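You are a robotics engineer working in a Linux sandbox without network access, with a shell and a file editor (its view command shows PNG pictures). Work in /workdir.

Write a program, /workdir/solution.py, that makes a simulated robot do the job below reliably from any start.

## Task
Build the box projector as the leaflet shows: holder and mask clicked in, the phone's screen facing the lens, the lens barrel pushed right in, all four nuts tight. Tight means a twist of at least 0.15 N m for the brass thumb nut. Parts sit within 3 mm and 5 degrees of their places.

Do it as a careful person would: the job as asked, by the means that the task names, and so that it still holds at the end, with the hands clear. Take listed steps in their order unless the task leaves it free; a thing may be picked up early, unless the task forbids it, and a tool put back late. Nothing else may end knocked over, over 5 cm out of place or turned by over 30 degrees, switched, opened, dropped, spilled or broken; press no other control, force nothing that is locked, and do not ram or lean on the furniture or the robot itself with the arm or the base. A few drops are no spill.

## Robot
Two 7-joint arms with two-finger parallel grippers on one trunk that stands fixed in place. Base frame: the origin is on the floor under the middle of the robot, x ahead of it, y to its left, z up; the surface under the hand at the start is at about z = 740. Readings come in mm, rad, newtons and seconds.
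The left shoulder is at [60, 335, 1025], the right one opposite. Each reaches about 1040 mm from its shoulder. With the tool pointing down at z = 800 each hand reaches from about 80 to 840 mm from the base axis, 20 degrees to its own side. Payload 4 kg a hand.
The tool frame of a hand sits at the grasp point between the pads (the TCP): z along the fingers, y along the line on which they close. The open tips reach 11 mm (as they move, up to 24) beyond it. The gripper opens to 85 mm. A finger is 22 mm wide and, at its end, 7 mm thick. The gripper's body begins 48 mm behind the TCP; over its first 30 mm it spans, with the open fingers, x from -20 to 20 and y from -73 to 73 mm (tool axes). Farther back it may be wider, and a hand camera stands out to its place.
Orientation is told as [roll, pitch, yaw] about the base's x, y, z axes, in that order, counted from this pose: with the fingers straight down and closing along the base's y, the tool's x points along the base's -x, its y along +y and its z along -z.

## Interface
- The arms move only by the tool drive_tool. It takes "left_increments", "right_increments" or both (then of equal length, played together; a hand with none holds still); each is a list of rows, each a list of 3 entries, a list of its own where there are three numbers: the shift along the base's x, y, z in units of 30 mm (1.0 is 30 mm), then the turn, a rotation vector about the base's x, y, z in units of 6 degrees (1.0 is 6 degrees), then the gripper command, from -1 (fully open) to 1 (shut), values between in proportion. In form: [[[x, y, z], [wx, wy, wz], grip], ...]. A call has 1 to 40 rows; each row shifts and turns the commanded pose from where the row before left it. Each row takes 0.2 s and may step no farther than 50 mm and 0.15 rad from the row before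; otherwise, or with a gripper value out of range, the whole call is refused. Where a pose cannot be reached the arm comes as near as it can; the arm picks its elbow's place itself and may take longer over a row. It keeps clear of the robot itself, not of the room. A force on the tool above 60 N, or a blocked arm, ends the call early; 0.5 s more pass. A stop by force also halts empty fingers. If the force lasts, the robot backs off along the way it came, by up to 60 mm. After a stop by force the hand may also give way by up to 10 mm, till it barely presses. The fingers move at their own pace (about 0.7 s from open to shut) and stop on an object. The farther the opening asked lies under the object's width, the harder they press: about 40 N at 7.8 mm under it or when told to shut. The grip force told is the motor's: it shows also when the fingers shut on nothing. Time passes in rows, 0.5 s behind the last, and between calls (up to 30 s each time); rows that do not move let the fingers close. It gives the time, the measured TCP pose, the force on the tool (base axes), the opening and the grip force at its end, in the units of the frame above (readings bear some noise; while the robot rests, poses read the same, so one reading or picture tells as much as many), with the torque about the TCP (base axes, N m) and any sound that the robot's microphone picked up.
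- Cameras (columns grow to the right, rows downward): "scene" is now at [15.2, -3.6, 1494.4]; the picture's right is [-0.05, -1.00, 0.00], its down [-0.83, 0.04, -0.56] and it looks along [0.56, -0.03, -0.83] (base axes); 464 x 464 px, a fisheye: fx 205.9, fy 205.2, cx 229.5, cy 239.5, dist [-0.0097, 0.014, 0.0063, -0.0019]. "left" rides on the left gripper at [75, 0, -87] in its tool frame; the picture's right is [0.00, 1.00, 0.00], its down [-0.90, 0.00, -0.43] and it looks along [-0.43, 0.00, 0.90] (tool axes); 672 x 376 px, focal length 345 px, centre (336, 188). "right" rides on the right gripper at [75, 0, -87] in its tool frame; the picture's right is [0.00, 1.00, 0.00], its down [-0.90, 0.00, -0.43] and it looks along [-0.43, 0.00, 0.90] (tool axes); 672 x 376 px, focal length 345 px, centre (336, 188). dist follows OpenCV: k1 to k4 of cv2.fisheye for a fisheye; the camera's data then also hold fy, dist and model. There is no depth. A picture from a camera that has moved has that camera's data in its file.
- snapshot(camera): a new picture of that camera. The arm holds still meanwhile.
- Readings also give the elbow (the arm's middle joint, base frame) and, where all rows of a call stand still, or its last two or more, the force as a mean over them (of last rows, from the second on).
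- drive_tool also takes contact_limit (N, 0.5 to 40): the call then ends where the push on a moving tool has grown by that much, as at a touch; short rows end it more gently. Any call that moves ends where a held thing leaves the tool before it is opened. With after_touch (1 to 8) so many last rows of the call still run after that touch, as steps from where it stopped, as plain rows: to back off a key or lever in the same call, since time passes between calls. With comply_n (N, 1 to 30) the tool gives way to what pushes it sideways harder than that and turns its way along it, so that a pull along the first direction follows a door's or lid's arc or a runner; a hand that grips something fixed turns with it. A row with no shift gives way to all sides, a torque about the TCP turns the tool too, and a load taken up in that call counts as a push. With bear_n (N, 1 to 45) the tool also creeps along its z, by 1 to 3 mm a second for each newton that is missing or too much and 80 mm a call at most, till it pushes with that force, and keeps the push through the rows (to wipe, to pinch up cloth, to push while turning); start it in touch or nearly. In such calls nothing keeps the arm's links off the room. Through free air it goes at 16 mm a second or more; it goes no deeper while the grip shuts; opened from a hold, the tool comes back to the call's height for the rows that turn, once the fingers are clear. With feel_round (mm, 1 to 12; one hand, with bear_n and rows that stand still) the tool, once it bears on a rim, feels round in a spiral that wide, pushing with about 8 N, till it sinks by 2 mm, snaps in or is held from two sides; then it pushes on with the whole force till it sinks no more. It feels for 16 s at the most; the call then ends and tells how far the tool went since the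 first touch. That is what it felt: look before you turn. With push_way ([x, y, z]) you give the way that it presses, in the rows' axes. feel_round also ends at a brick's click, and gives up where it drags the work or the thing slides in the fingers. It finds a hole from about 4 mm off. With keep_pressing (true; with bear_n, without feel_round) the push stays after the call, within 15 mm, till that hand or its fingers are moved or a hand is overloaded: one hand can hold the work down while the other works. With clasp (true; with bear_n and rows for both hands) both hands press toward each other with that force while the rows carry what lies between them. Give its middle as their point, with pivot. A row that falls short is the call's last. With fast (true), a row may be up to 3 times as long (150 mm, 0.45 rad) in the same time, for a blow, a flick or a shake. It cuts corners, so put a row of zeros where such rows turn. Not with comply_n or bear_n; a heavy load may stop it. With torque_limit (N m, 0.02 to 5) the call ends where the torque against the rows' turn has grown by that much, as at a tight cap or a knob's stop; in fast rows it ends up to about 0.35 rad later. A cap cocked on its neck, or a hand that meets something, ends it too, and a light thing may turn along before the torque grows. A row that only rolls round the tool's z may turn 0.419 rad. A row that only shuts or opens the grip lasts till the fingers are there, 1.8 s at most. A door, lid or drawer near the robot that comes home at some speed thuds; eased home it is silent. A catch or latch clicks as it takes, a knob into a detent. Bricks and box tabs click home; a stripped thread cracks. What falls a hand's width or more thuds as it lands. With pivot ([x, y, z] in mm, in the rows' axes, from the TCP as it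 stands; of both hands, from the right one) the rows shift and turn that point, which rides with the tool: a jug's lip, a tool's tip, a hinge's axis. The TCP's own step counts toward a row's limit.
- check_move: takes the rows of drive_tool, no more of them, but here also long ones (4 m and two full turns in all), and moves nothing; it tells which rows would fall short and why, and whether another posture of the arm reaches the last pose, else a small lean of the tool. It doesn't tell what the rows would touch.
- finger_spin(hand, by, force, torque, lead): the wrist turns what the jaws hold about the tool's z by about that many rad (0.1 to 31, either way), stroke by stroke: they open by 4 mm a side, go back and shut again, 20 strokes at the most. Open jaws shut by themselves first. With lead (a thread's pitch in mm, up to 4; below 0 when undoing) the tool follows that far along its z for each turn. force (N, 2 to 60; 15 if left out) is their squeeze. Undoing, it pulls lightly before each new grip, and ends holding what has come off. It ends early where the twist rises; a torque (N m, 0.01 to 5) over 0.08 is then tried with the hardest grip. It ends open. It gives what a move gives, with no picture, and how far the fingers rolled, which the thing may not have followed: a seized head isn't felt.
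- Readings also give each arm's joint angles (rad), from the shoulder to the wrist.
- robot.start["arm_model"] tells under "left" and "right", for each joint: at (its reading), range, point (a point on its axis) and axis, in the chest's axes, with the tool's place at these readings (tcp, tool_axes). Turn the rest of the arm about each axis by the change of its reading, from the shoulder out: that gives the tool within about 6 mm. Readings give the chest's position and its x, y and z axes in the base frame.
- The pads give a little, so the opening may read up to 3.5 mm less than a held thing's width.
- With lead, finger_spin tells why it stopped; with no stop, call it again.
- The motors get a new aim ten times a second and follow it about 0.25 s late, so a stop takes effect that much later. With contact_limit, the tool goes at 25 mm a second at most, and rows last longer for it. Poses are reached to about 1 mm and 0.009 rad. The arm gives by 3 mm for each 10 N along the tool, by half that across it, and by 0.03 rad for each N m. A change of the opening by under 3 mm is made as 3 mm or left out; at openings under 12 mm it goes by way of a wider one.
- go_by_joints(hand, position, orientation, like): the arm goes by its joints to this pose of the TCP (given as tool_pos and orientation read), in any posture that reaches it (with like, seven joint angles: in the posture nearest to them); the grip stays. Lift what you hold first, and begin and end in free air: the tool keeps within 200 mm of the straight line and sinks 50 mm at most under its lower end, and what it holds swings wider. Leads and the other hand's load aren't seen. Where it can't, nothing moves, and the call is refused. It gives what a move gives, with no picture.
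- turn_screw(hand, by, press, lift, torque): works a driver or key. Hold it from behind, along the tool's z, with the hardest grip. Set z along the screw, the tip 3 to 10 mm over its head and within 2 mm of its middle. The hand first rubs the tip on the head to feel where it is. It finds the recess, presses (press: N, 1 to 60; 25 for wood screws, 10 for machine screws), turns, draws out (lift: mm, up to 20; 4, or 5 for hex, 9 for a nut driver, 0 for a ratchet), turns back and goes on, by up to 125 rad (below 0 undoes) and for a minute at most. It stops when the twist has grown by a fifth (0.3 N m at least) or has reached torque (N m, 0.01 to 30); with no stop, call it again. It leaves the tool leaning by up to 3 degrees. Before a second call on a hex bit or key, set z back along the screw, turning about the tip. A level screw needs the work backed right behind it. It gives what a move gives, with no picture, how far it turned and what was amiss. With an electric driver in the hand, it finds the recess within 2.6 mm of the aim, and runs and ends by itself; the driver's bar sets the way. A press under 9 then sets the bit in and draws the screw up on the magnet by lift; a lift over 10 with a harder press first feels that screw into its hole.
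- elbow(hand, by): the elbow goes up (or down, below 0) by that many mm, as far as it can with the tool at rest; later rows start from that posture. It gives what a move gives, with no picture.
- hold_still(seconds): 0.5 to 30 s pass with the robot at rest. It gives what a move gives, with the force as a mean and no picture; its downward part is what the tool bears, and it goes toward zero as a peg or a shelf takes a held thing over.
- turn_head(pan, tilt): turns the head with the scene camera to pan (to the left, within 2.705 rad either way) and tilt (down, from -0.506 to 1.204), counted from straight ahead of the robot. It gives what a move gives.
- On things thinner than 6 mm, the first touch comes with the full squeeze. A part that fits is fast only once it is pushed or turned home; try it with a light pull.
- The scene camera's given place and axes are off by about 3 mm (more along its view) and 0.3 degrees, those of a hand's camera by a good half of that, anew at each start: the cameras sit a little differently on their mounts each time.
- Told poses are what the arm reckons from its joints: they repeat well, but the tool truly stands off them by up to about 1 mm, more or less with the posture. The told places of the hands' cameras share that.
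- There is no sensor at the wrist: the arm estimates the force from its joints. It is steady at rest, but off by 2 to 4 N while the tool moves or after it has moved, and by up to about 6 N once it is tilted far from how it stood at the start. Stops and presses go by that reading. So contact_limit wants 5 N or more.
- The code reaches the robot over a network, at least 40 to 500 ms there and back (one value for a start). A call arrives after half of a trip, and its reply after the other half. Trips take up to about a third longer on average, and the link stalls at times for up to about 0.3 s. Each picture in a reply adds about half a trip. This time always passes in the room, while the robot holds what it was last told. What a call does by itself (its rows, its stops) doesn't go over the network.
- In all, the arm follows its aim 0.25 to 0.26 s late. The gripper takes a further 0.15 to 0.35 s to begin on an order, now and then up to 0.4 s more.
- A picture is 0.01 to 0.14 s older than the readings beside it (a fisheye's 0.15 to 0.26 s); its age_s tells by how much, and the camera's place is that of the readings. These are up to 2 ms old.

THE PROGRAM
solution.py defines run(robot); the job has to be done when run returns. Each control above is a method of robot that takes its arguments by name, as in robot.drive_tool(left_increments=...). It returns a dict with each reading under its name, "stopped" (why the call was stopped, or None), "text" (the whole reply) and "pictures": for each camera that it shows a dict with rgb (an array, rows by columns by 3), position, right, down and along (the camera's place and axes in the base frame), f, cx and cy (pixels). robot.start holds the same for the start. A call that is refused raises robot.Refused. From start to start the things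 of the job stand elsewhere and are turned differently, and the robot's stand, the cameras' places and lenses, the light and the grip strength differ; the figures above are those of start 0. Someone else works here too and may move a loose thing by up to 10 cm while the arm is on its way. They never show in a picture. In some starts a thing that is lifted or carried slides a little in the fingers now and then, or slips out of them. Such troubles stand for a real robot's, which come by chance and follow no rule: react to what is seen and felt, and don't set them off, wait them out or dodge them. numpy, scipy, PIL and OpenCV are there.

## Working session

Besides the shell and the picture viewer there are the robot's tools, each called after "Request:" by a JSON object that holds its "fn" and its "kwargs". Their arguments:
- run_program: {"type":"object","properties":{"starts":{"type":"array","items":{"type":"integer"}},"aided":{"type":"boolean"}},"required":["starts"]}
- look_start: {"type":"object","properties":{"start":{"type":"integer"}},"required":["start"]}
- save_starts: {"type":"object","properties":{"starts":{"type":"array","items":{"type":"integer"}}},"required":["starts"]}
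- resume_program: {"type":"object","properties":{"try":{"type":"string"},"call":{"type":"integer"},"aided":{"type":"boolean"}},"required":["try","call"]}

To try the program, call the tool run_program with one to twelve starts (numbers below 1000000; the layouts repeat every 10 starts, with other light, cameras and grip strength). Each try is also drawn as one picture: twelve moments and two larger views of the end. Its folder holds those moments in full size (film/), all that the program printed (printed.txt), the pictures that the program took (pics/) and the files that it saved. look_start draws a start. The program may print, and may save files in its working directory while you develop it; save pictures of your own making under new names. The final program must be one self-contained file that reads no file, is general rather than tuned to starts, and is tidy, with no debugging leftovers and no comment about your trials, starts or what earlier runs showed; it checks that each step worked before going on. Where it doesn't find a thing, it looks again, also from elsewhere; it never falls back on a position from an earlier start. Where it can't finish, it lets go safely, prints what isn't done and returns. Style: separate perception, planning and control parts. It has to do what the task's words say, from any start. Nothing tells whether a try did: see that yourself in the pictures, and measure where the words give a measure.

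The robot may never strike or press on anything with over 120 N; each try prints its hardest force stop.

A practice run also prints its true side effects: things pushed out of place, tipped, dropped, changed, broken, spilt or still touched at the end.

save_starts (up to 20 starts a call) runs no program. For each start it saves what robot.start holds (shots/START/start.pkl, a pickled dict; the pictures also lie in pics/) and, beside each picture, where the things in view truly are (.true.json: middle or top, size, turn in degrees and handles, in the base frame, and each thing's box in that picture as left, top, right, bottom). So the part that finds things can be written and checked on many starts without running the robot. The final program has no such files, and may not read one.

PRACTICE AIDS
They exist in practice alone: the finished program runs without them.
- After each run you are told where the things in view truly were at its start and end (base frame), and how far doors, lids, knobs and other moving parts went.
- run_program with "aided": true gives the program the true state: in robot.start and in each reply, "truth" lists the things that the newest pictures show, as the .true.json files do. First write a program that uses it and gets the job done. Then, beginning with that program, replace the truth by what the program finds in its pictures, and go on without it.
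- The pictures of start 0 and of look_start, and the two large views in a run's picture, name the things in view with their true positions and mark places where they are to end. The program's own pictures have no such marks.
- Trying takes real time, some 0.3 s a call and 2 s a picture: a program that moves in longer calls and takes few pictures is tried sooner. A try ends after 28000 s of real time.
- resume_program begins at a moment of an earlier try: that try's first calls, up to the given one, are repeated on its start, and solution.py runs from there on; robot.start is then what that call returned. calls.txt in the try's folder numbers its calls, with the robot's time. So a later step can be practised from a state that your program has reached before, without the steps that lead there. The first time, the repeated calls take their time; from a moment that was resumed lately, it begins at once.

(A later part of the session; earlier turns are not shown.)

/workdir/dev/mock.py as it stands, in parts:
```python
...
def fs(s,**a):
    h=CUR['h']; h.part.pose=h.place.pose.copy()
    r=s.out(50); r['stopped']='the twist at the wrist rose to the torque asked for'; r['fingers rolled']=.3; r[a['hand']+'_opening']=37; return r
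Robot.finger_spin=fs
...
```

Request:
{"fn": "run_program", "kwargs": {"starts": [130,131,132,133,134,135,136,137,138,139,140,141], "aided": true}}

```text
start 130: the program ran to its end; ended at 2076 s after 922 calls; force stops 0; side effects: none; picture: runs/019_start130/film.png
truly, at the start (base frame, mm): white phone middle [715.0, -50.0, 778.0], turned 180.0 degrees; grooved corner post middle [394.0, 454.0, 750.0], turned -84.0 degrees; grooved corner post middle [410.0, 411.0, 780.0], turned 63.0 degrees; grooved corner post middle [539.0, 504.0, 789.0], turned 108.0 degrees; grooved corner post middle [342.0, 140.0, 780.0], turned 80.0 degrees; long blue panel middle [736.0, -280.0, 787.0], turned -90.0 degrees; long blue panel middle [692.0, -280.0, 787.0], turned -90.0 degrees; plain red panel middle [646.0, -310.0, 787.0], turned -90.0 degrees; red lens panel middle [575.0, -310.0, 787.0], turned -90.0 degrees; lens barrel middle [511.0, -170.0, 782.0], turned -90.0 degrees; projector lid middle [662.0, 377.0, 761.0], turned -90.0 degrees; teal phone holder middle [710.0, 130.0, 765.0], turned 0.0 degrees; black light mask middle [492.0, -310.0, 790.0], turned 0.0 degrees; brass thumb nut middle [480.0, 266.0, 756.0], turned -54.0 degrees; brass thumb nut middle [526.0, 323.0, 756.0], turned 13.0 degrees; brass thumb nut middle [645.0, 204.0, 756.0], turned -167.0 degrees
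truly, at the end (base frame, mm): grooved corner post middle [489.0, -42.0, 798.0], turned 90.0 degrees; grooved corner post middle [489.0, 154.0, 798.0], turned -90.0 degrees; long blue panel middle [490.0, 56.0, 799.0], turned -90.0 degrees; projector lid middle [559.0, 55.0, 850.0], turned -90.0 degrees; brass thumb nut middle [629.0, -42.0, 849.0], turned -133.0 degrees; brass thumb nut middle [489.0, 154.0, 854.0], turned -65.0 degrees; brass thumb nut middle [629.0, 154.0, 854.0], turned -85.0 degrees
Trying again: the mask is not in the fingers.
Trying again: the arm was stopped on its way: stopped (left hand): the held thing left the tool; the commanded pose is now the measured one.
Trying again: the lens barrel is not in the fingers.
Trying again: the nut is not in the fingers.
The projector is built.

start 131: the program ran to its end; ended at 977 s after 420 calls; force stops 0; side effects: none; picture: runs/019_start131/film.png
truly, at the start (base frame, mm): white phone middle [765.0, 50.0, 778.0], turned 180.0 degrees; grooved corner post middle [550.0, 567.0, 789.0], turned -90.0 degrees; grooved corner post middle [461.0, 605.0, 780.0], turned -41.0 degrees; grooved corner post middle [496.0, 485.0, 780.0], turned 18.0 degrees; grooved corner post middle [624.0, 398.0, 789.0], turned -28.0 degrees; long blue panel middle [786.0, -180.0, 787.0], turned -90.0 degrees; long blue panel middle [742.0, -180.0, 787.0], turned -90.0 degrees; plain red panel middle [696.0, -210.0, 787.0], turned -90.0 degrees; red lens panel middle [625.0, -210.0, 787.0], turned -90.0 degrees; lens barrel middle [561.0, -70.0, 782.0], turned -90.0 degrees; projector lid middle [676.0, 544.0, 761.0], turned -88.0 degrees; teal phone holder middle [766.0, 186.0, 765.0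], turned -23.0 degrees; black light mask middle [542.0, -210.0, 790.0], turned 0.0 degrees; brass thumb nut middle [495.0, 333.0, 747.0], turned -166.0 degrees; brass thumb nut middle [594.0, 347.0, 756.0], turned -100.0 degrees; brass thumb nut middle [644.0, 333.0, 756.0], turned -141.0 degrees
truly, at the end (base frame, mm): white phone middle [765.0, 50.0, 778.0], turned 180.0 degrees; grooved corner post middle [550.0, 567.0, 789.0], turned -90.0 degrees; grooved corner post middle [461.0, 605.0, 780.0], turned -41.0 degrees; grooved corner post middle [496.0, 485.0, 780.0], turned 18.0 degrees; grooved corner post middle [624.0, 398.0, 789.0], turned -28.0 degrees; long blue panel middle [786.0, -180.0, 787.0], turned -90.0 degrees; long blue panel middle [742.0, -180.0, 787.0], turned -90.0 degrees; plain red panel middle [696.0, -210.0, 787.0], turned -90.0 degrees; red lens panel middle [625.0, -210.0, 787.0], turned -90.0 degrees; lens barrel middle [561.0, -70.0, 782.0], turned -90.0 degrees; projector lid middle [676.0, 544.0, 761.0], turned -88.0 degrees; teal phone holder middle [735.0, 195.0, 763.0], turned 0.0 degrees; black light mask middle [542.0, -210.0, 790.0], turned 0.0 degrees; brass thumb nut middle [495.0, 333.0, 747.0], turned -166.0 degrees; brass thumb nut middle [594.0, 347.0, 756.0], turned -100.0 degrees; brass thumb nut middle [644.0, 333.0, 756.0], turned -141.0 degrees
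Trying again: the holder is not in the fingers.
Trying again: no way to bring a holder to its place.
Trying again: no way to bring a holder to its place.
Trying again: no way to bring a holder to its place.
Trying again: no way to bring a holder to its place.
Trying again: no way to bring a holder to its place.
Trying again: no way to bring a holder to its place.
Trying again: no way to bring a holder to its place.
Trying again: no way to bring a holder to its place.
Trying again: no way to bring a holder to its place.
Trying again: no way to bring a holder to its place.
Trying again: no way to bring a holder to its place.
Stopped: the holder could not be fitted. Not done: holder, phone, mask, post, post, post, post, blue panel, blue panel, lens panel, plain red panel, lens barrel, lid, nut, nut, nut, nut.

start 132: the program ran to its end; ended at 2136 s after 1000 calls; force stops 0; side effects: none; picture: runs/019_start132/film.png
truly, at the start (base frame, mm): white phone middle [715.0, -150.0, 778.0], turned 179.0 degrees; grooved corner post middle [418.0, 366.0, 780.0], turned 141.0 degrees; grooved corner post middle [444.0, 320.0, 780.0], turned -57.0 degrees; grooved corner post middle [423.0, 251.0, 780.0], turned 14.0 degrees; grooved corner post middle [406.0, 137.0, 750.0], turned -101.0 degrees; long blue panel middle [736.0, -380.0, 787.0], turned -90.0 degrees; long blue panel middle [692.0, -380.0, 787.0], turned -90.0 degrees; plain red panel middle [646.0, -410.0, 787.0], turned -90.0 degrees; red lens panel middle [575.0, -410.0, 787.0], turned -90.0 degrees; lens barrel middle [511.0, -270.0, 782.0], turned -90.0 degrees; projector lid middle [662.0, 277.0, 761.0], turned -90.0 degrees; teal phone holder middle [710.0, 30.0, 765.0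], turned 0.0 degrees; black light mask middle [492.0, -410.0, 790.0], turned 0.0 degrees; brass thumb nut middle [358.0, 115.0, 747.0], turned -133.0 degrees; brass thumb nut middle [546.0, 123.0, 756.0], turned -90.0 degrees; brass thumb nut middle [602.0, 123.0, 756.0], turned -90.0 degrees
truly, at the end (base frame, mm): grooved corner post middle [489.0, -141.0, 798.0], turned 90.0 degrees; grooved corner post middle [489.0, 54.0, 798.0], turned 180.0 degrees; long blue panel middle [489.0, -43.0, 799.0], turned 90.0 degrees; projector lid middle [559.0, -45.0, 850.0], turned -90.0 degrees; brass thumb nut middle [490.0, 54.0, 854.0], turned -10.0 degrees; brass thumb nut middle [630.0, 54.0, 854.0], turned -47.0 degrees
Trying again: the blue panel is not in the fingers.
Trying again: the blue panel could not be handed over.
Trying again: the blue panel is not in the fingers.
Trying again: the lid is no longer in its place.
Trying again: the lid is not in the fingers.
Trying again: the nut is not in the fingers.
Trying again: the arm was stopped on its way: stopped (left hand): the held thing left the tool; the commanded pose is now the measured one.
Trying again: the nut is not in the fingers.
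The projector is built.

start 133: the program ran to its end; ended at 2045 s after 851 calls; force stops 0; side effects: none; picture: runs/019_start133/film.png
truly, at the start (base frame, mm): white phone middle [765.0, 0.0, 778.0], turned 180.0 degrees; grooved corner post middle [550.0, 517.0, 789.0], turned -90.0 degrees; grooved corner post middle [491.0, 502.0, 780.0], turned 16.0 degrees; grooved corner post middle [481.0, 423.0, 780.0], turned -157.0 degrees; grooved corner post middle [388.0, 171.0, 780.0], turned -162.0 degrees; long blue panel middle [786.0, -230.0, 787.0], turned -90.0 degrees; long blue panel middle [742.0, -230.0, 787.0], turned -90.0 degrees; plain red panel middle [696.0, -260.0, 787.0], turned -90.0 degrees; red lens panel middle [625.0, -260.0, 787.0], turned -90.0 degrees; lens barrel middle [561.0, -120.0, 782.0], turned -90.0 degrees; projector lid middle [714.0, 505.0, 761.0], turned 52.0 degrees; teal phone holder middle [760.0, 180.0, 765.0], turned 0.0 degrees; black light mask middle [542.0, -260.0, 790.0], turned 0.0 degrees; brass thumb nut middle [427.0, 301.0, 747.0], turned 139.0 degrees; brass thumb nut middle [591.0, 283.0, 756.0], turned -147.0 degrees; brass thumb nut middle [652.0, 273.0, 756.0], turned -90.0 degrees
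truly, at the end (base frame, mm): grooved corner post middle [539.0, 204.0, 798.0], turned 180.0 degrees; grooved corner post middle [538.0, 8.0, 798.0], turned 180.0 degrees; long blue panel middle [539.0, 106.0, 799.0], turned -90.0 degrees; projector lid middle [609.0, 105.0, 850.0], turned -90.0 degrees; brass thumb nut middle [679.0, 203.0, 854.0], turned -162.0 degrees; brass thumb nut middle [678.0, 7.0, 849.0], turned 75.0 degrees; brass thumb nut middle [539.0, 203.0, 854.0], turned -21.0 degrees
Trying again: the post is not in the fingers.
Trying again: the blue panel is not in the fingers.
Trying again: the lens panel is not in the fingers.
The projector is built.

start 134: the program ran to its end; ended at 1250 s after 528 calls; force stops 0; side effects: none; picture: runs/019_start134/film.png
truly, at the start (base frame, mm): white phone middle [715.0, -50.0, 778.0], turned 179.0 degrees; grooved corner post middle [414.0, 498.0, 780.0], turned -14.0 degrees; grooved corner post middle [402.0, 378.0, 750.0], turned 103.0 degrees; grooved corner post middle [441.0, 398.0, 780.0], turned -78.0 degrees; grooved corner post middle [329.0, 266.0, 780.0], turned 111.0 degrees; long blue panel middle [736.0, -280.0, 787.0], turned -90.0 degrees; long blue panel middle [692.0, -280.0, 787.0], turned -90.0 degrees; plain red panel middle [646.0, -310.0, 787.0], turned -90.0 degrees; red lens panel middle [575.0, -310.0, 787.0], turned -90.0 degrees; lens barrel middle [511.0, -170.0, 782.0], turned -90.0 degrees; projector lid middle [662.0, 377.0, 761.0], turned -90.0 degrees; teal phone holder middle [741.0, 91.0, 764.0], turned 1.0 degrees; black light mask middle [492.0, -310.0, 790.0], turned 0.0 degrees; brass thumb nut middle [452.0, 261.0, 751.0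], turned 116.0 degrees; brass thumb nut middle [525.0, 268.0, 756.0], turned -23.0 degrees; brass thumb nut middle [602.0, 223.0, 756.0], turned -90.0 degrees
truly, at the end (base frame, mm): white phone middle [665.0, -40.0, 760.0], turned 0.0 degrees; grooved corner post middle [414.0, 498.0, 780.0], turned -14.0 degrees; grooved corner post middle [402.0, 378.0, 750.0], turned 103.0 degrees; grooved corner post middle [441.0, 398.0, 780.0], turned -78.0 degrees; grooved corner post middle [329.0, 266.0, 780.0], turned 111.0 degrees; long blue panel middle [736.0, -280.0, 787.0], turned -90.0 degrees; long blue panel middle [692.0, -280.0, 787.0], turned -90.0 degrees; plain red panel middle [646.0, -310.0, 787.0], turned -90.0 degrees; red lens panel middle [575.0, -310.0, 787.0], turned -90.0 degrees; lens barrel middle [511.0, -170.0, 782.0], turned -90.0 degrees; projector lid middle [662.0, 377.0, 761.0], turned -90.0 degrees; teal phone holder middle [560.0, 118.0, 768.0], turned -90.0 degrees; black light mask middle [492.0, -310.0, 790.0], turned 0.0 degrees; brass thumb nut middle [452.0, 261.0, 751.0], turned 116.0 degrees; brass thumb nut middle [525.0, 268.0, 756.0], turned -23.0 degrees; brass thumb nut middle [602.0, 223.0, 756.0], turned -90.0 degrees
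Trying again: the holder is not in the fingers.
Trying again: the phone is not in the fingers.
Trying again: no way to bring a phone to its place.
Trying again: no way to bring a phone to its place.
Trying again: no way to bring a phone to its place.
Trying again: no way to bring a phone to its place.
Trying again: no way to bring a phone to its place.
Trying again: no way to bring a phone to its place.
Trying again: no way to bring a phone to its place.
Trying again: no way to bring a phone to its place.
Trying again: no way to bring a phone to its place.
Trying again: no way to bring a phone to its place.
Trying again: no way to bring a phone to its place.
Stopped: the phone could not be fitted. Not done: phone, mask, post, post, post, post, blue panel, blue panel, lens panel, plain red panel, lens barrel, lid, nut, nut, nut, nut.

start 135: the program ran to its end; ended at 2204 s after 1052 calls; force stops 0; side effects: none; picture: runs/019_start135/film.png
truly, at the start (base frame, mm): white phone middle [765.0, 50.0, 778.0], turned 180.0 degrees; grooved corner post middle [463.0, 477.0, 780.0], turned 153.0 degrees; grooved corner post middle [550.0, 511.0, 789.0], turned -90.0 degrees; grooved corner post middle [473.0, 574.0, 780.0], turned -176.0 degrees; grooved corner post middle [602.0, 422.0, 789.0], turned 154.0 degrees; long blue panel middle [786.0, -180.0, 787.0], turned -90.0 degrees; long blue panel middle [742.0, -180.0, 787.0], turned -90.0 degrees; plain red panel middle [696.0, -210.0, 787.0], turned -90.0 degrees; red lens panel middle [625.0, -210.0, 787.0], turned -90.0 degrees; lens barrel middle [561.0, -70.0, 782.0], turned -90.0 degrees; projector lid middle [712.0, 477.0, 761.0], turned -90.0 degrees; teal phone holder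 middle [781.0, 303.0, 765.0], turned -3.0 degrees; black light mask middle [542.0, -210.0, 790.0], turned 0.0 degrees; brass thumb nut middle [501.0, 374.0, 751.0], turned 158.0 degrees; brass thumb nut middle [575.0, 335.0, 756.0], turned 126.0 degrees; brass thumb nut middle [652.0, 323.0, 756.0], turned -90.0 degrees
truly, at the end (base frame, mm): grooved corner post middle [540.0, 58.0, 804.0], turned 91.0 degrees; grooved corner post middle [539.0, 254.0, 798.0], turned -90.0 degrees; long blue panel middle [539.0, 156.0, 802.0], turned -90.0 degrees; projector lid middle [610.0, 157.0, 853.0], turned -90.0 degrees; brass thumb nut middle [537.0, 246.0, 854.0], turned -11.0 degrees
Trying again: the post is not in the fingers.
Trying again: the nut is not in the fingers.
Trying again: the nut is not in the fingers.
Trying again: no free way for the arm.
Trying again: no way to bring a nut to its place.
Trying again: no free way for the arm.
Trying again: no free way for the arm.
Trying again: no free way for the arm.
Trying again: no way to bring a nut to its place.
Trying again: the nut sits askew in the fingers.
Trying again: the nut sits askew in the fingers.
The projector is built.

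start 136: the program ran to its end; ended at 1891 s after 946 calls; force stops 0; side effects: none; picture: runs/019_start136/film.png
truly, at the start (base frame, mm): white phone middle [765.0, -100.0, 778.0], turned 179.0 degrees; grooved corner post middle [450.0, 401.0, 750.0], turned 102.0 degrees; grooved corner post middle [601.0, 296.0, 789.0], turned -32.0 degrees; grooved corner post middle [462.0, 289.0, 780.0], turned 83.0 degrees; grooved corner post middle [405.0, 165.0, 780.0], turned 144.0 degrees; long blue panel middle [786.0, -330.0, 787.0], turned -90.0 degrees; long blue panel middle [742.0, -330.0, 787.0], turned -90.0 degrees; plain red panel middle [696.0, -360.0, 787.0], turned -90.0 degrees; red lens panel middle [625.0, -360.0, 787.0], turned -90.0 degrees; lens barrel middle [561.0, -220.0, 782.0], turned -90.0 degrees; projector lid middle [712.0, 327.0, 761.0], turned -90.0 degrees; teal phone holder middle [760.0, 80.0, 765.0], turned 0.0 degrees; black light mask middle [542.0, -360.0, 790.0], turned 0.0 degrees; brass thumb nut middle [464.0, 132.0, 747.0], turned -155.0 degrees; brass thumb nut middle [584.0, 212.0, 756.0], turned -54.0 degrees; brass thumb nut middle [652.0, 173.0, 756.0], turned -90.0 degrees
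truly, at the end (base frame, mm): grooved corner post middle [540.0, 104.0, 798.0], turned 0.0 degrees; grooved corner post middle [540.0, -92.0, 798.0], turned 0.0 degrees; long blue panel middle [540.0, 6.0, 799.0], turned 90.0 degrees; projector lid middle [611.0, 5.0, 853.0], turned -90.0 degrees; brass thumb nut middle [680.0, 103.0, 855.0], turned -31.0 degrees; brass thumb nut middle [540.0, 103.0, 855.0], turned 83.0 degrees
Trying again: the mask is not in the fingers.
Trying again: the plain red panel is not in the fingers.
Trying again: the nut is not in the fingers.
The projector is built.

start 137: the program ran to its end; ended at 2843 s after 1208 calls; force stops 0; side effects: none; picture: runs/019_start137/film.png
truly, at the start (base frame, mm): white phone middle [765.0, -50.0, 778.0], turned 180.0 degrees; grooved corner post middle [599.0, 494.0, 789.0], turned 28.0 degrees; grooved corner post middle [493.0, 413.0, 780.0], turned 140.0 degrees; grooved corner post middle [452.0, 388.0, 750.0], turned 69.0 degrees; grooved corner post middle [577.0, 235.0, 789.0], turned -111.0 degrees; long blue panel middle [786.0, -280.0, 787.0], turned -90.0 degrees; long blue panel middle [742.0, -280.0, 787.0], turned -90.0 degrees; plain red panel middle [696.0, -310.0, 787.0], turned -90.0 degrees; red lens panel middle [625.0, -310.0, 787.0], turned -90.0 degrees; lens barrel middle [561.0, -170.0, 782.0], turned -90.0 degrees; projector lid middle [712.0, 377.0, 761.0], turned -90.0 degrees; teal phone holder middle [760.0, 130.0, 765.0], turned 0.0 degrees; black light mask middle [542.0, -310.0, 790.0], turned 0.0 degrees; brass thumb nut middle [450.0, 265.0, 747.0], turned -102.0 degrees; brass thumb nut middle [591.0, 305.0, 756.0],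 turned 147.0 degrees; brass thumb nut middle [633.0, 201.0, 756.0], turned 140.0 degrees
truly, at the end (base frame, mm): grooved corner post middle [540.0, -43.0, 798.0], turned 90.0 degrees; grooved corner post middle [540.0, 153.0, 798.0], turned -90.0 degrees; long blue panel middle [540.0, 56.0, 799.0], turned -90.0 degrees; projector lid middle [609.0, 55.0, 850.0], turned -90.0 degrees; brass thumb nut middle [633.0, 201.0, 756.0], turned 140.0 degrees; brass thumb nut middle [540.0, -43.0, 854.0], turned -78.0 degrees
Trying again: the mask is not in the fingers.
Trying again: the blue panel is not in the fingers.
Trying again: the plain red panel is not in the fingers.
Trying again: the nut is no longer in its place.
Trying again: no way to bring a nut to its place.
Trying again: no way to bring a nut to its place.
Trying again: no way to bring a nut to its place.
Trying again: no way to bring a nut to its place.
Trying again: no way to bring a nut to its place.
Trying again: no way to bring a nut to its place.
Trying again: no way to bring a nut to its place.
Trying again: no way to bring a nut to its place.
Trying again: no way to bring a nut to its place.
Trying again: no way to bring a nut to its place.
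Trying again: no way to bring a nut to its place.
Stopped: the nut could not be fitted. Not done: nut.

start 138: the program ran to its end; ended at 1879 s after 862 calls; force stops 0; side effects: none; picture: runs/019_start138/film.png
truly, at the start (base frame, mm): white phone middle [765.0, 50.0, 778.0], turned 180.0 degrees; grooved corner post middle [461.0, 459.0, 780.0], turned 14.0 degrees; grooved corner post middle [591.0, 525.0, 789.0], turned 54.0 degrees; grooved corner post middle [591.0, 573.0, 789.0], turned -173.0 degrees; grooved corner post middle [454.0, 415.0, 750.0], turned 94.0 degrees; long blue panel middle [786.0, -180.0, 787.0], turned -90.0 degrees; long blue panel middle [742.0, -180.0, 787.0], turned -90.0 degrees; plain red panel middle [696.0, -210.0, 787.0], turned -90.0 degrees; red lens panel middle [625.0, -210.0, 787.0], turned -90.0 degrees; lens barrel middle [561.0, -70.0, 782.0], turned -90.0 degrees; projector lid middle [712.0, 477.0, 761.0], turned -90.0 degrees; teal phone holder middle [804.0, 264.0, 762.0], turned -169.0 degrees; black light mask middle [542.0, -210.0, 790.0], turned 0.0 degrees; brass thumb nut middle [393.0, 288.0, 747.0], turned 151.0 degrees; brass thumb nut middle [590.0, 355.0, 756.0], turned 81.0 degrees; brass thumb nut middle [647.0, 310.0, 756.0], turned -45.0 degrees
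truly, at the end (base frame, mm): grooved corner post middle [539.0, 57.0, 804.0], turned 91.0 degrees; grooved corner post middle [539.0, 253.0, 804.0], turned 0.0 degrees; long blue panel middle [539.0, 155.0, 805.0], turned -90.0 degrees; projector lid middle [611.0, 155.0, 853.0], turned -90.0 degrees; brass thumb nut middle [541.0, 253.0, 861.0], turned 44.0 degrees
Trying again: the plain red panel is not in the fingers.
Trying again: the lens barrel is not in the fingers.
Trying again: the nut is not in the fingers.
The projector is built.

start 139: the program ran to its end; ended at 1741 s after 851 calls; force stops 0; side effects: none; picture: runs/019_start139/film.png
truly, at the start (base frame, mm): white phone middle [715.0, -100.0, 778.0], turned 180.0 degrees; grooved corner post middle [418.0, 288.0, 780.0], turned -50.0 degrees; grooved corner post middle [429.0, 398.0, 780.0], turned 88.0 degrees; grooved corner post middle [420.0, 347.0, 780.0], turned -34.0 degrees; grooved corner post middle [391.0, 149.0, 780.0], turned 68.0 degrees; long blue panel middle [736.0, -330.0, 787.0], turned -90.0 degrees; long blue panel middle [692.0, -330.0, 787.0], turned -90.0 degrees; plain red panel middle [646.0, -360.0, 787.0], turned -90.0 degrees; red lens panel middle [575.0, -360.0, 787.0], turned -90.0 degrees; lens barrel middle [511.0, -220.0, 782.0], turned -90.0 degrees; projector lid middle [653.0, 417.0, 761.0], turned -90.0 degrees; teal phone holder middle [710.0, 80.0, 765.0], turned 0.0 degrees; black light mask middle [492.0, -360.0, 790.0], turned 0.0 degrees; brass thumb nut middle [546.0, 173.0, 756.0], turned -90.0 degrees; brass thumb nut middle [602.0, 173.0, 756.0], turned -90.0 degrees; brass thumb nut middle [671.0, 218.0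, 756.0], turned 51.0 degrees
truly, at the end (base frame, mm): grooved corner post middle [490.0, -91.0, 799.0], turned -180.0 degrees; grooved corner post middle [488.0, 105.0, 805.0], turned 91.0 degrees; long blue panel middle [489.0, 7.0, 803.0], turned -90.0 degrees; projector lid middle [560.0, 5.0, 854.0], turned -90.0 degrees; brass thumb nut middle [630.0, -92.0, 849.0], turned 70.0 degrees; brass thumb nut middle [493.0, 97.0, 859.0], turned 178.0 degrees; brass thumb nut middle [629.0, 104.0, 861.0], turned -27.0 degrees
Trying again: the post is not in the fingers.
Trying again: the post is not in the fingers.
Trying again: the plain red panel is not in the fingers.
The projector is built.

start 140: the program ran to its end; ended at 1063 s after 420 calls; force stops 0; side effects: none; picture: runs/019_start140/film.png
truly, at the start (base frame, mm): white phone middle [715.0, -50.0, 778.0], turned 180.0 degrees; grooved corner post middle [394.0, 454.0, 750.0], turned -84.0 degrees; grooved corner post middle [410.0, 411.0, 780.0], turned 63.0 degrees; grooved corner post middle [539.0, 504.0, 789.0], turned 108.0 degrees; grooved corner post middle [342.0, 140.0, 780.0], turned 80.0 degrees; long blue panel middle [736.0, -280.0, 787.0], turned -90.0 degrees; long blue panel middle [692.0, -280.0, 787.0], turned -90.0 degrees; plain red panel middle [646.0, -310.0, 787.0], turned -90.0 degrees; red lens panel middle [575.0, -310.0, 787.0], turned -90.0 degrees; lens barrel middle [511.0, -170.0, 782.0], turned -90.0 degrees; projector lid middle [662.0, 377.0, 761.0], turned -90.0 degrees; teal phone holder middle [710.0, 130.0, 765.0], turned 0.0 degrees; black light mask middle [492.0, -310.0, 790.0], turned 0.0 degrees; brass thumb nut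 middle [480.0, 266.0, 756.0], turned -54.0 degrees; brass thumb nut middle [526.0, 323.0, 756.0], turned 13.0 degrees; brass thumb nut middle [645.0, 204.0, 756.0], turned -167.0 degrees
truly, at the end (base frame, mm): white phone middle [715.0, -50.0, 778.0], turned 180.0 degrees; grooved corner post middle [394.0, 454.0, 750.0], turned -84.0 degrees; grooved corner post middle [410.0, 411.0, 780.0], turned 63.0 degrees; grooved corner post middle [539.0, 504.0, 789.0], turned 108.0 degrees; grooved corner post middle [342.0, 140.0, 780.0], turned 80.0 degrees; long blue panel middle [736.0, -280.0, 787.0], turned -90.0 degrees; long blue panel middle [692.0, -280.0, 787.0], turned -90.0 degrees; plain red panel middle [646.0, -310.0, 787.0], turned -90.0 degrees; red lens panel middle [575.0, -310.0, 787.0], turned -90.0 degrees; lens barrel middle [511.0, -170.0, 782.0], turned -90.0 degrees; projector lid middle [662.0, 377.0, 761.0], turned -90.0 degrees; teal phone holder middle [681.0, 125.0, 764.0], turned -2.0 degrees; black light mask middle [492.0, -310.0, 790.0], turned 0.0 degrees; brass thumb nut middle [480.0, 266.0, 756.0], turned -54.0 degrees; brass thumb nut middle [526.0, 323.0, 756.0], turned 13.0 degrees
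Trying again: the holder is not in the fingers.
Trying again: no way to bring a holder to its place.
Trying again: no way to bring a holder to its place.
Trying again: no way to bring a holder to its place.
Trying again: no way to bring a holder to its place.
Trying again: no way to bring a holder to its place.
Trying again: no way to bring a holder to its place.
Trying again: no way to bring a holder to its place.
Trying again: no way to bring a holder to its place.
Trying again: no way to bring a holder to its place.
Trying again: no way to bring a holder to its place.
Trying again: no way to bring a holder to its place.
Stopped: the holder could not be fitted. Not done: holder, phone, mask, post, post, post, post, blue panel, blue panel, lens panel, plain red panel, lens barrel, lid, nut, nut, nut, nut.

start 141: the program ran to its end; ended at 1744 s after 867 calls; force stops 0; side effects: none; picture: runs/019_start141/film.png
truly, at the start (base frame, mm): white phone middle [765.0, 50.0, 778.0], turned 180.0 degrees; grooved corner post middle [550.0, 567.0, 789.0], turned -90.0 degrees; grooved corner post middle [461.0, 605.0, 780.0], turned -41.0 degrees; grooved corner post middle [496.0, 485.0, 780.0], turned 18.0 degrees; grooved corner post middle [624.0, 398.0, 789.0], turned -28.0 degrees; long blue panel middle [786.0, -180.0, 787.0], turned -90.0 degrees; long blue panel middle [742.0, -180.0, 787.0], turned -90.0 degrees; plain red panel middle [696.0, -210.0, 787.0], turned -90.0 degrees; red lens panel middle [625.0, -210.0, 787.0], turned -90.0 degrees; lens barrel middle [561.0, -70.0, 782.0], turned -90.0 degrees; projector lid middle [676.0, 544.0, 761.0], turned -88.0 degrees; teal phone holder middle [766.0, 186.0, 765.0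], turned -23.0 degrees; black light mask middle [542.0, -210.0, 790.0], turned 0.0 degrees; brass thumb nut middle [495.0, 333.0, 747.0], turned -166.0 degrees; brass thumb nut middle [594.0, 347.0, 756.0], turned -100.0 degrees; brass thumb nut middle [644.0, 333.0, 756.0], turned -141.0 degrees
truly, at the end (base frame, mm): grooved corner post middle [539.0, 253.0, 798.0], turned 89.0 degrees; grooved corner post middle [539.0, 58.0, 798.0], turned 0.0 degrees; long blue panel middle [539.0, 156.0, 799.0], turned -90.0 degrees; projector lid middle [609.0, 156.0, 850.0], turned 90.0 degrees; brass thumb nut middle [539.0, 254.0, 854.0], turned 47.0 degrees
Trying again: the phone is not in the fingers.
Trying again: the post is not in the fingers.
Trying again: the post lies otherwise than it seemed.
Trying again: the lens panel is not in the fingers.
The projector is built.
```

```bash
cd /workdir/dev; for s in 135 136 138 139; do echo == $s; ./lg 019 $s | grep 'DROP\|TROUBLE\|RETRY\|REFUSED\|HOME\|gone' | cut -c1-170 | sed 's/np.float64//g; s/yaw.*tilt/t/'; done
```

```text
== 135
[0 0 0 1] DROPS {15: 'lift', 16: 'lift', 4: 'lift'}
[95 230 465 63] HOME holder [0.05 0.08 0. -0.02 -0.12 0.02] q 0.93 433 TRUE-fit [-0.2 0.4 -0.4] t 0
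[130 305 538 68] HOME phone [-0.26 -0.17 0.44 -0.14 1.3 0.03] q 0.82 436 TRUE-fit [0.2 0.5 0.7] t 90
[162 371 598 72] HOME mask [0.08 -0.3 0.22 0.04 0.05 -0.02] q 0.84 592 TRUE-fit [1. 0. 0.] t 0
[201 440 673 76] HOME post [-0.03 -0.17 -0.1 -0.14 0.02 0.44] q 0.90 309 TRUE-fit [1. 0. 0.] t 0
[215 466 696 77] DROP post lift [-355.97 -59.91 119.71]
[217 469 698 77] TROUBLE the post is not in the fingers
[274 577 811 88] HOME post [0.41 0.07 -0.14 0.01 0.05 0.15] q 0.83 265 TRUE-fit [0. -1. 0.] t 0
[319 667 957 92] HOME post [-0.31 -0.06 -0.11 -0.01 0.02 0.44] q 0.90 298 TRUE-fit [-0. 0. 0.] t 0
[359 758 1111 97] HOME post [0.18 0.23 -0.29 0.01 -0.01 0.26] q 0.93 300 TRUE-fit [-0. 0. 0.] t 180
[399 826 1231 104] HOME blue panel [0. -0.62 -0.39 0.13 -0.05 0.01] q 0.71 204 TRUE-fit [-1. -1. 0.] t 0
[438 885 1342 108] HOME blue panel [-0. 0.14 -0.05 0.24 -0.06 0.3] q 0.83 222 TRUE-fit [-1. 0. 0.] t 0
[476 946 1452 111] HOME lens panel [0.42 -0.53 0.33 -0.02 0.15 -0.09] q 0.79 266 TRUE-fit [0. 0. 0.] t 0
[515 1018 1556 115] HOME plain red panel [-0.29 -0. -0.11 -0.09 -0.46 0.01] q 0.77 156 TRUE-fit [-1. 0. 0.] t 0
[554 1084 1646 119] HOME lens barrel [-0.4 0.86 -0.57 0. -0.31 0.22] q 0.78 254 TRUE-fit [0. 1. -1.] t 90
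[591 1145 1733 125] HOME lid [0.6 0.54 -0.22 0.26 0.13 0.31] q 0.76 446 TRUE-fit [1. 1. 0.] t 0
[659 1427 2314 132] HOME nut [-0.17 -0.09 0.01 -0.07 0.21 0.] q 0.82 163 TRUE-fit [1. 0. 0.] t 0
[692 1481 2391 136] HOME nut [-1.37 1.24 -0.86 -0. -0.01 -0.] q 0.22 163 TRUE-fit [1. 0. 75.] t 3
[707 1512 2427 137] DROP nut lift [-168.44 98.24 75.33]
[709 1514 2431 137] TROUBLE the nut is not in the fingers
[760 1601 2507 144] HOME nut [0.59 0.74 0.27 0.21 -0.05 -0.] q 0.22 164 TRUE-fit [-2. 140. 6.] t 2
[775 1636 2535 147] DROP nut lift [-218.16 -104.55 94.]
[777 1638 2536 147] TROUBLE the nut is not in the fingers
[810 1717 2585 157] TROUBLE no free way for the arm
[818 1736 2604 164] TROUBLE no way to bring a nut to its place
[864 1840 2674 181] TROUBLE no free way for the arm
[884 1885 2712 191] TROUBLE no free way for the arm
[904 1929 2748 199] TROUBLE no free way for the arm
[912 1946 2767 205] TROUBLE no way to bring a nut to its place
[971 2054 2860 217] TROUBLE the nut sits askew in the fingers
[1005 2118 2927 219] TROUBLE the nut sits askew in the fingers
[1048 2192 3038 225] HOME nut [-0.51 -0.86 0.28 -0.28 0.08 -0.] q 0.23 163 TRUE-fit [-0. -1. 76.] t 179
== 136
[0 0 0 1] DROPS {2: 'hover', 10: 'mid', 14: 'lift'}
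[89 208 266 52] HOME holder [0.08 0.16 -0. 0.09 -0.05 0.] q 0.96 419 TRUE-fit [-0.3 -0.2 0.1] t 0
[125 282 350 56] HOME phone [-0.17 -0.28 0.44 -0.09 0.35 0.01] q 0.76 428 TRUE-fit [-1.1 -0.2 0.9] t 90
[141 325 385 58] DROP mask hover [12.09 0.18 154.67]
[143 328 388 58] TROUBLE the mask is not in the fingers
[211 474 558 76] HOME mask [-0.48 0.23 -1.65 0.11 -0.29 -0.09] q 0.60 551 TRUE-fit [-3. 0. 8.] t 177
[250 540 639 80] HOME post [-0.24 -0.42 -0.09 -0.53 -0.02 0.42] q 0.88 308 TRUE-fit [0. 0. 0.] t 0
[295 629 765 84] HOME post [0.01 0.1 0.07 0.04 -0.64 0.2] q 0.79 265 TRUE-fit [0. 0. 0.] t 0
[335 696 845 87] HOME post [-0.39 0.15 -0.36 -0.05 0.37 -0.65] q 0.82 295 TRUE-fit [1. 1. 0.] t 0
[396 806 983 91] HOME post [0.15 0.19 0.09 -0.12 -0.41 0.09] q 0.80 298 TRUE-fit [-0. 0. 0.] t 180
[435 866 1063 97] HOME blue panel [0. 0.1 -0.18 -0.23 0.12 -0.36] q 0.76 228 TRUE-fit [0. 0. 0.] t 0
[477 937 1179 103] HOME blue panel [-0. 0.79 -0.15 -0.33 0.05 0.02] q 0.86 228 TRUE-fit [-1. 0. 0.] t 0
[517 1001 1298 108] HOME lens panel [0.31 -0.07 0.05 0.14 0.04 0.] q 0.80 261 TRUE-fit [0. 1. 0.] t 0
[531 1034 1336 109] DROP plain red panel mid [111.01 37.61 160.8]
[533 1036 1342 109] TROUBLE the plain red panel is not in the fingers
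[588 1134 1492 119] HOME plain red panel [-0.48 -0. -0.12 0.1 -0.15 0.08] q 0.93 156 TRUE-fit [-1. -1. 0.] t 180
[627 1198 1582 122] HOME lens barrel [-0.55 0.59 -0.76 0. 0.01 -0.02] q 0.86 254 TRUE-fit [-1. 0. -1.] t 90
[662 1252 1659 127] RETRY
[676 1267 1695 128] RETRY
[690 1285 1750 137] RETRY
[704 1308 1811 143] RETRY
[718 1328 1865 153] RETRY
[737 1361 1955 165] HOME lid [-0.03 -0.32 1.74 -0.23 -1.42 0.21] q 0.63 457 TRUE-fit [0. -1. 3.] t 1
[806 1652 2513 171] HOME nut [0.07 0.11 0.09 -0.12 0.2 0.] q 0.83 162 TRUE-fit [1. 0. 0.] t 0
[821 1688 2535 173] DROP nut lift [-208.22 -26.73 70.87]
[823 1690 2537 173] TROUBLE the nut is not in the fingers
[873 1774 2605 180] HOME nut [-1.02 0.75 -0.28 0.12 -0.17 -0.] q 0.18 163 TRUE-fit [1. 0. 75.] t 0
[906 1828 2656 184] HOME nut [1.76 0.08 -0.41 -0.3 0.01 0.] q 0.18 164 TRUE-fit [1. -1. 75.] t 2
[943 1880 2714 187] HOME nut [1.33 -0.06 0.26 0.19 0.2 0.] q 0.21 164 TRUE-fit [-1. 0. 76.] t 1
== 138
[0 0 0 1] DROPS {10: 'lift', 11: 'mid', 14: 'hover'}
[99 265 478 67] REFUSED go_by_joints was refused: it found no way there; nothing moved [1.03 0.89 -0.56 1.67 1.62 1.4 -2.4] [0.78 1.12 -0.6 0.65 1.03 1.27 1.91]
[117 309 531 69] HOME holder [0.07 0.4 0.11 0.03 0.19 -0.06] q 0.92 432 TRUE-fit [0.8 -0.5 0.1] t 0
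[154 389 605 73] HOME phone [-0.31 0.01 0.4 -0.18 0.21 -0.25] q 0.83 378 TRUE-fit [-0.5 -0. 0.3] t 90
[186 457 661 77] HOME mask [-0.27 -0.11 0.01 0.02 0.05 0.09] q 0.83 588 TRUE-fit [0. 0. 0.] t 0
[225 538 765 81] HOME post [0.3 -0.22 -0.13 -0.12 0.03 0.18] q 0.94 309 TRUE-fit [1. -1. 0.] t 0
[265 610 859 84] HOME post [0.18 -0.28 -0.01 -0.02 -0.42 0.02] q 0.80 270 TRUE-fit [0. -1. 0.] t 0
[306 683 956 87] HOME post [-0.2 0.24 -0.27 -0.01 0.26 0.01] q 0.88 298 TRUE-fit [1. -1. 0.] t 0
[368 808 1162 92] HOME post [0.66 -0.25 0.08 0.03 -0.08 0.5] q 0.85 304 TRUE-fit [-0. -1. 0.] t 180
[407 872 1262 100] HOME blue panel [-0. 0.31 -0.26 -0.47 0.02 0.08] q 0.75 206 TRUE-fit [-1. 0. 0.] t 0
[446 935 1374 104] HOME blue panel [-0. 0.53 0.05 -0.16 -0.03 0.05] q 0.82 226 TRUE-fit [-1. 0. 0.] t 0
[484 1001 1475 107] HOME lens panel [0.23 -0.2 0.37 -0.07 -0.03 0.3] q 0.85 262 TRUE-fit [0. 0. 0.] t 0
[498 1034 1506 109] DROP plain red panel lift [365.43 87.11 116.64]
[500 1037 1509 109] TROUBLE the plain red panel is not in the fingers
[560 1145 1634 113] HOME plain red panel [-0.21 -0. -0.1 -0.02 -0.4 -0.] q 0.78 156 TRUE-fit [-1. 0. 0.] t 0
[574 1176 1661 115] DROP lens barrel mid [203.21 -15.57 149.42]
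[576 1179 1663 115] TROUBLE the lens barrel is not in the fingers
[633 1286 1786 130] HOME lens barrel [-0.71 0.33 -0.74 0. 0.32 -0.05] q 0.89 209 TRUE-fit [0. 1. -1.] t 90
[670 1355 1880 136] HOME lid [0.22 0.22 0.12 0.24 0.01 -0.17] q 0.77 446 TRUE-fit [1. 1. 0.] t 0
[738 1643 2448 144] HOME nut [-0.31 0.13 -0.23 0.25 0.08 0.] q 0.81 163 TRUE-fit [0. 0. 0.] t 0
[752 1676 2470 146] DROP nut hover [-97.5 71.2 119.87]
[754 1679 2472 146] TROUBLE the nut is not in the fingers
[789 1747 2524 151] HOME nut [1.6 3.83 -0.67 -3.87 10.55 0.01] q 0.37 159 TRUE-fit [-57. -33. -93.] t 0
[823 1806 2575 155] HOME nut [0.28 0.27 0.39 0.17 -0.03 -0.] q 0.22 164 TRUE-fit [-0. -1. 75.] t 3
[857 1867 2632 159] HOME nut [0.13 1.36 -0. 0.24 0.1 0.] q 0.23 163 TRUE-fit [-0. -1. 76.] t 0
== 139
[0 0 0 1] DROPS {3: 'lift', 5: 'lift', 10: 'lift'}
[95 244 465 63] HOME holder [0.06 0.27 0.19 -0.27 -0.2 0.] q 0.97 433 TRUE-fit [-0.2 0.1 0.5] t 0
[131 306 524 68] HOME phone [-0.25 -0.13 0.41 -0.16 0.03 0.11] q 0.94 360 TRUE-fit [-0.4 0.1 0.2] t 90
[162 368 579 71] HOME mask [0.19 -0.03 -0.02 0.1 -0.14 0.15] q 0.88 514 TRUE-fit [0.8 0. -0.3] t 0
[176 394 596 72] DROP post lift [-143.99 -169.48 130.18]
[178 397 598 72] TROUBLE the post is not in the fingers
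[237 515 734 82] HOME post [0.06 0.02 -0.19 -0. 0.16 0.25] q 0.84 308 TRUE-fit [0. 0. 0.] t 0
[276 579 815 85] HOME post [0.05 0.06 -0.13 -0.09 -0.02 0.1] q 0.78 267 TRUE-fit [-1. 0. 0.] t 0
[290 605 837 86] DROP post lift [-340.54 -139.31 107.46]
[292 607 839 86] TROUBLE the post is not in the fingers
[349 719 993 94] HOME post [-0.33 -0.21 -0.02 0.14 0.01 -0.02] q 0.95 303 TRUE-fit [-1. 0. 0.] t 0
[408 838 1202 100] HOME post [0.03 0.11 0.04 0.02 -0.19 -0.16] q 0.86 296 TRUE-fit [-0. 0. 0.] t 180
[447 896 1310 106] HOME blue panel [0. -0.16 -0.18 -0.09 -0.01 0.33] q 0.80 228 TRUE-fit [0. 0. 0.] t 0
[487 955 1397 109] HOME blue panel [0. 0.08 -0.05 0.12 0.02 -0.35] q 0.76 228 TRUE-fit [-1. 0. 0.] t 0
[527 1018 1487 113] HOME lens panel [0.2 -0.33 -0.26 -0.15 0.04 0.09] q 0.85 262 TRUE-fit [0. 0. 0.] t 0
[541 1049 1512 114] DROP plain red panel lift [365.1 88. 107.01]
[543 1052 1514 114] TROUBLE the plain red panel is not in the fingers
[598 1148 1632 123] HOME plain red panel [-0.22 0. -0.21 -0.09 -0.24 -0.19] q 0.94 156 TRUE-fit [-1. 0. 0.] t 0
[637 1212 1716 126] HOME lens barrel [0.07 0.33 -0.63 0. -0.26 0.18] q 0.89 254 TRUE-fit [0. 0. -1.] t 90
[674 1266 1780 129] HOME lid [0.29 0.23 -0.07 0.21 0.01 -0.06] q 0.78 444 TRUE-fit [1. 0. 0.] t 0
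[746 1570 2424 138] HOME nut [-0.1 -0.13 -0.12 -0.24 0.11 0.] q 0.83 163 TRUE-fit [1. 0. 0.] t 0
[779 1622 2474 142] HOME nut [-1.15 -8.32 -1.95 -11.33 0.6 0.22] q 0.38 152 TRUE-fit [1. 0. 75.] t 3
[816 1676 2533 145] HOME nut [2.95 7.25 1.1 5.65 2.57 -0.04] q 0.25 170 TRUE-fit [-0. 1. 77.] t 1
[848 1729 2584 148] HOME nut [1.08 2.54 -5.61 -0.17 -21.35 -0.29] q 0.47 137 TRUE-fit [1. 0. 75.] t 2
```

```bash
cd /workdir/dev; for s in 130 132 133 135 136 137 138 139 141; do echo == $s; ./lg 019 $s | grep 'LADDER' | sed 's/the twist at the wrist rose to the torque asked for/TORQ/; s/TRUE-fit//; s/tilt.*//' | cut -d']' -f2- | cut -c1-150; done
```

```text
== 130
 LADDER 0.1 None 15.882 z 2.0  [0. 0. 3.] yaw -158.0 
 LADDER 0.1 None 15.533 z 0.0  [0. 0. 0.] yaw 30.0 
 LADDER 0.1 TORQ 2.094 z 0.0  [0. 0. 0.] yaw -114.0 
 LADDER 0.15 TORQ 0.035 z 0.0  [0. 0. 0.] yaw -120.0 
 LADDER 0.2 TORQ 0.035 z 0.0  [0. 0. 0.] yaw -126.0 
 LADDER 0.25 TORQ 0.035 z 0.0  [1. 0. 0.] yaw -131.0 
 LADDER 0.3 TORQ 0.017 z 0.0  [1. 0. 0.] yaw -133.0 
== 132
 LADDER 0.1 None 14.678 z 2.8  [0. 0. 3.] yaw 21.0 
 LADDER 0.1 None 16.249 z 0.4  [0. 0. 0.] yaw 171.0 
 LADDER 0.1 TORQ 3.019 z 0.0  [0. 0. 0.] yaw -12.0 
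 LADDER 0.15 TORQ 0.035 z 0.0  [0. 0. 0.] yaw -16.0 
 LADDER 0.2 TORQ 0.035 z 0.0  [0. 0. 0.] yaw -22.0 
 LADDER 0.25 TORQ 0.035 z 0.0  [0. 0. 0.] yaw -30.0 
 LADDER 0.3 TORQ 0.017 z 0.1  [0. 0. 0.] yaw -33.0 
== 133
 LADDER 0.1 None 15.533 z 3.4  [1. 0. 3.] yaw 73.0 
 LADDER 0.1 None 15.708 z 0.6  [0. 0. 0.] yaw -109.0 
 LADDER 0.1 TORQ 2.513 z 0.0  [0. 0. 0.] yaw 96.0 
 LADDER 0.15 TORQ 0.035 z 0.0  [0. 0. 0.] yaw 89.0 
 LADDER 0.2 TORQ 0.035 z 0.1  [0. 0. 0.] yaw 84.0 
 LADDER 0.25 TORQ 0.017 z 0.2  [0. 0. 0.] yaw 77.0 
 LADDER 0.3 TORQ 0.035 z 0.3  [0. 0. 0.] yaw 75.0 
== 135
 LADDER 0.1 None 15.708 z 2.8  [1. 0. 3.] yaw -24.0 
 LADDER 0.1 None 15.533 z 0.3  [1. 0. 0.] yaw 163.0 
 LADDER 0.1 TORQ 2.513 z 0.0  [1. 0. 0.] yaw 8.0 
 LADDER 0.15 TORQ 0.035 z 0.0  [1. 0. 0.] yaw 0.0 
 LADDER 0.2 TORQ 0.035 z 0.0  [1. 0. 0.] yaw -3.0 
 LADDER 0.25 TORQ 0.017 z 0.0  [1. 0. 0.] yaw -10.0 
 LADDER 0.3 TORQ 0.035 z 0.0  [1. 0. 0.] yaw -14.0 
== 136
 LADDER 0.1 None 16.581 z 1.3  [0. 0. 3.] yaw -35.0 
 LADDER 0.1 None 12.741 z 0.0  [0. 0. 1.] yaw -45.0 
 LADDER 0.1 TORQ 1.239 z 0.1  [0. 0. 0.] yaw -134.0 
 LADDER 0.15 TORQ 0.035 z 0.2  [0. 0. 0.] yaw -144.0 
 LADDER 0.2 TORQ 0.035 z 0.1  [0. 0. 0.] yaw -153.0 
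 LADDER 0.25 TORQ 0.017 z 0.0  [0. 0. 0.] yaw -160.0 
 LADDER 0.3 TORQ 2.88 z 0.0  [1. 0. 0.] yaw -164.0 
== 137
 LADDER 0.1 None 14.19 z 3.3  [1. 0. 3.] yaw 43.0 
 LADDER 0.1 None 16.406 z 0.0  [1. 0. 0.] yaw -177.0 
 LADDER 0.1 TORQ 3.194 z 0.0  [1. 0. 0.] yaw -20.0 
 LADDER 0.15 TORQ 0.035 z 0.0  [1. 0. 0.] yaw -28.0 
 LADDER 0.2 TORQ 0.035 z 0.0  [1. 0. 0.] yaw -34.0 
 LADDER 0.25 TORQ 0.035 z 0.0  [1. 0. 0.] yaw -36.0 
 LADDER 0.3 TORQ 3.421 z 0.0  [1. -1. 0.] yaw -39.0 
== 138
 LADDER 0.1 None 15.708 z 2.7  [0. 0. 3.] yaw -75.0 
 LADDER 0.1 None 15.708 z 0.2  [0. 0. 0.] yaw 105.0 
 LADDER 0.1 TORQ 2.513 z 0.0  [0. -1. 0.] yaw -47.0 
 LADDER 0.15 TORQ 0.035 z 0.0  [0. -1. 0.] yaw -53.0 
 LADDER 0.2 TORQ 0.227 z 0.0  [0. -1. 0.] yaw -55.0 
 LADDER 0.25 TORQ 0.017 z 0.0  [0. 0. 0.] yaw -64.0 
 LADDER 0.3 TORQ 0.035 z 0.0  [0. 0. 0.] yaw -67.0 
== 139
 LADDER 0.1 None 16.755 z 2.4  [1. 0. 3.] yaw 0.0 
 LADDER 0.1 None 15.708 z 0.0  [1. 0. 0.] yaw 180.0 
 LADDER 0.1 TORQ 1.239 z 0.0  [1. 0. 0.] yaw 88.0 
 LADDER 0.15 TORQ 0.035 z 0.0  [1. 0. 0.] yaw 86.0 
 LADDER 0.2 TORQ 0.314 z 0.0  [1. 0. 0.] yaw 77.0 
 LADDER 0.25 TORQ 0.035 z 0.0  [1. 0. 0.] yaw 71.0 
 LADDER 0.3 TORQ 1.484 z 0.0  [1. 0. 0.] yaw 70.0 
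== 141
 LADDER 0.1 None 15.708 z 2.4  [1. 0. 3.] yaw 60.0 
 LADDER 0.1 None 12.566 z 0.3  [0. 0. 1.] yaw 60.0 
 LADDER 0.1 TORQ 5.62 z 0.0  [0. 1. 0.] yaw 92.0 
 LADDER 0.15 TORQ 0.035 z 0.0  [0. 1. 0.] yaw 85.0 
 LADDER 0.2 TORQ 0.035 z 0.0  [0. 1. 0.] yaw 81.0 
 LADDER 0.25 TORQ 0.035 z 0.0  [0. 1. 0.] yaw 76.0 
 LADDER 0.3 TORQ 0.035 z 0.0  [0. 1. 0.] yaw 72.0 
```

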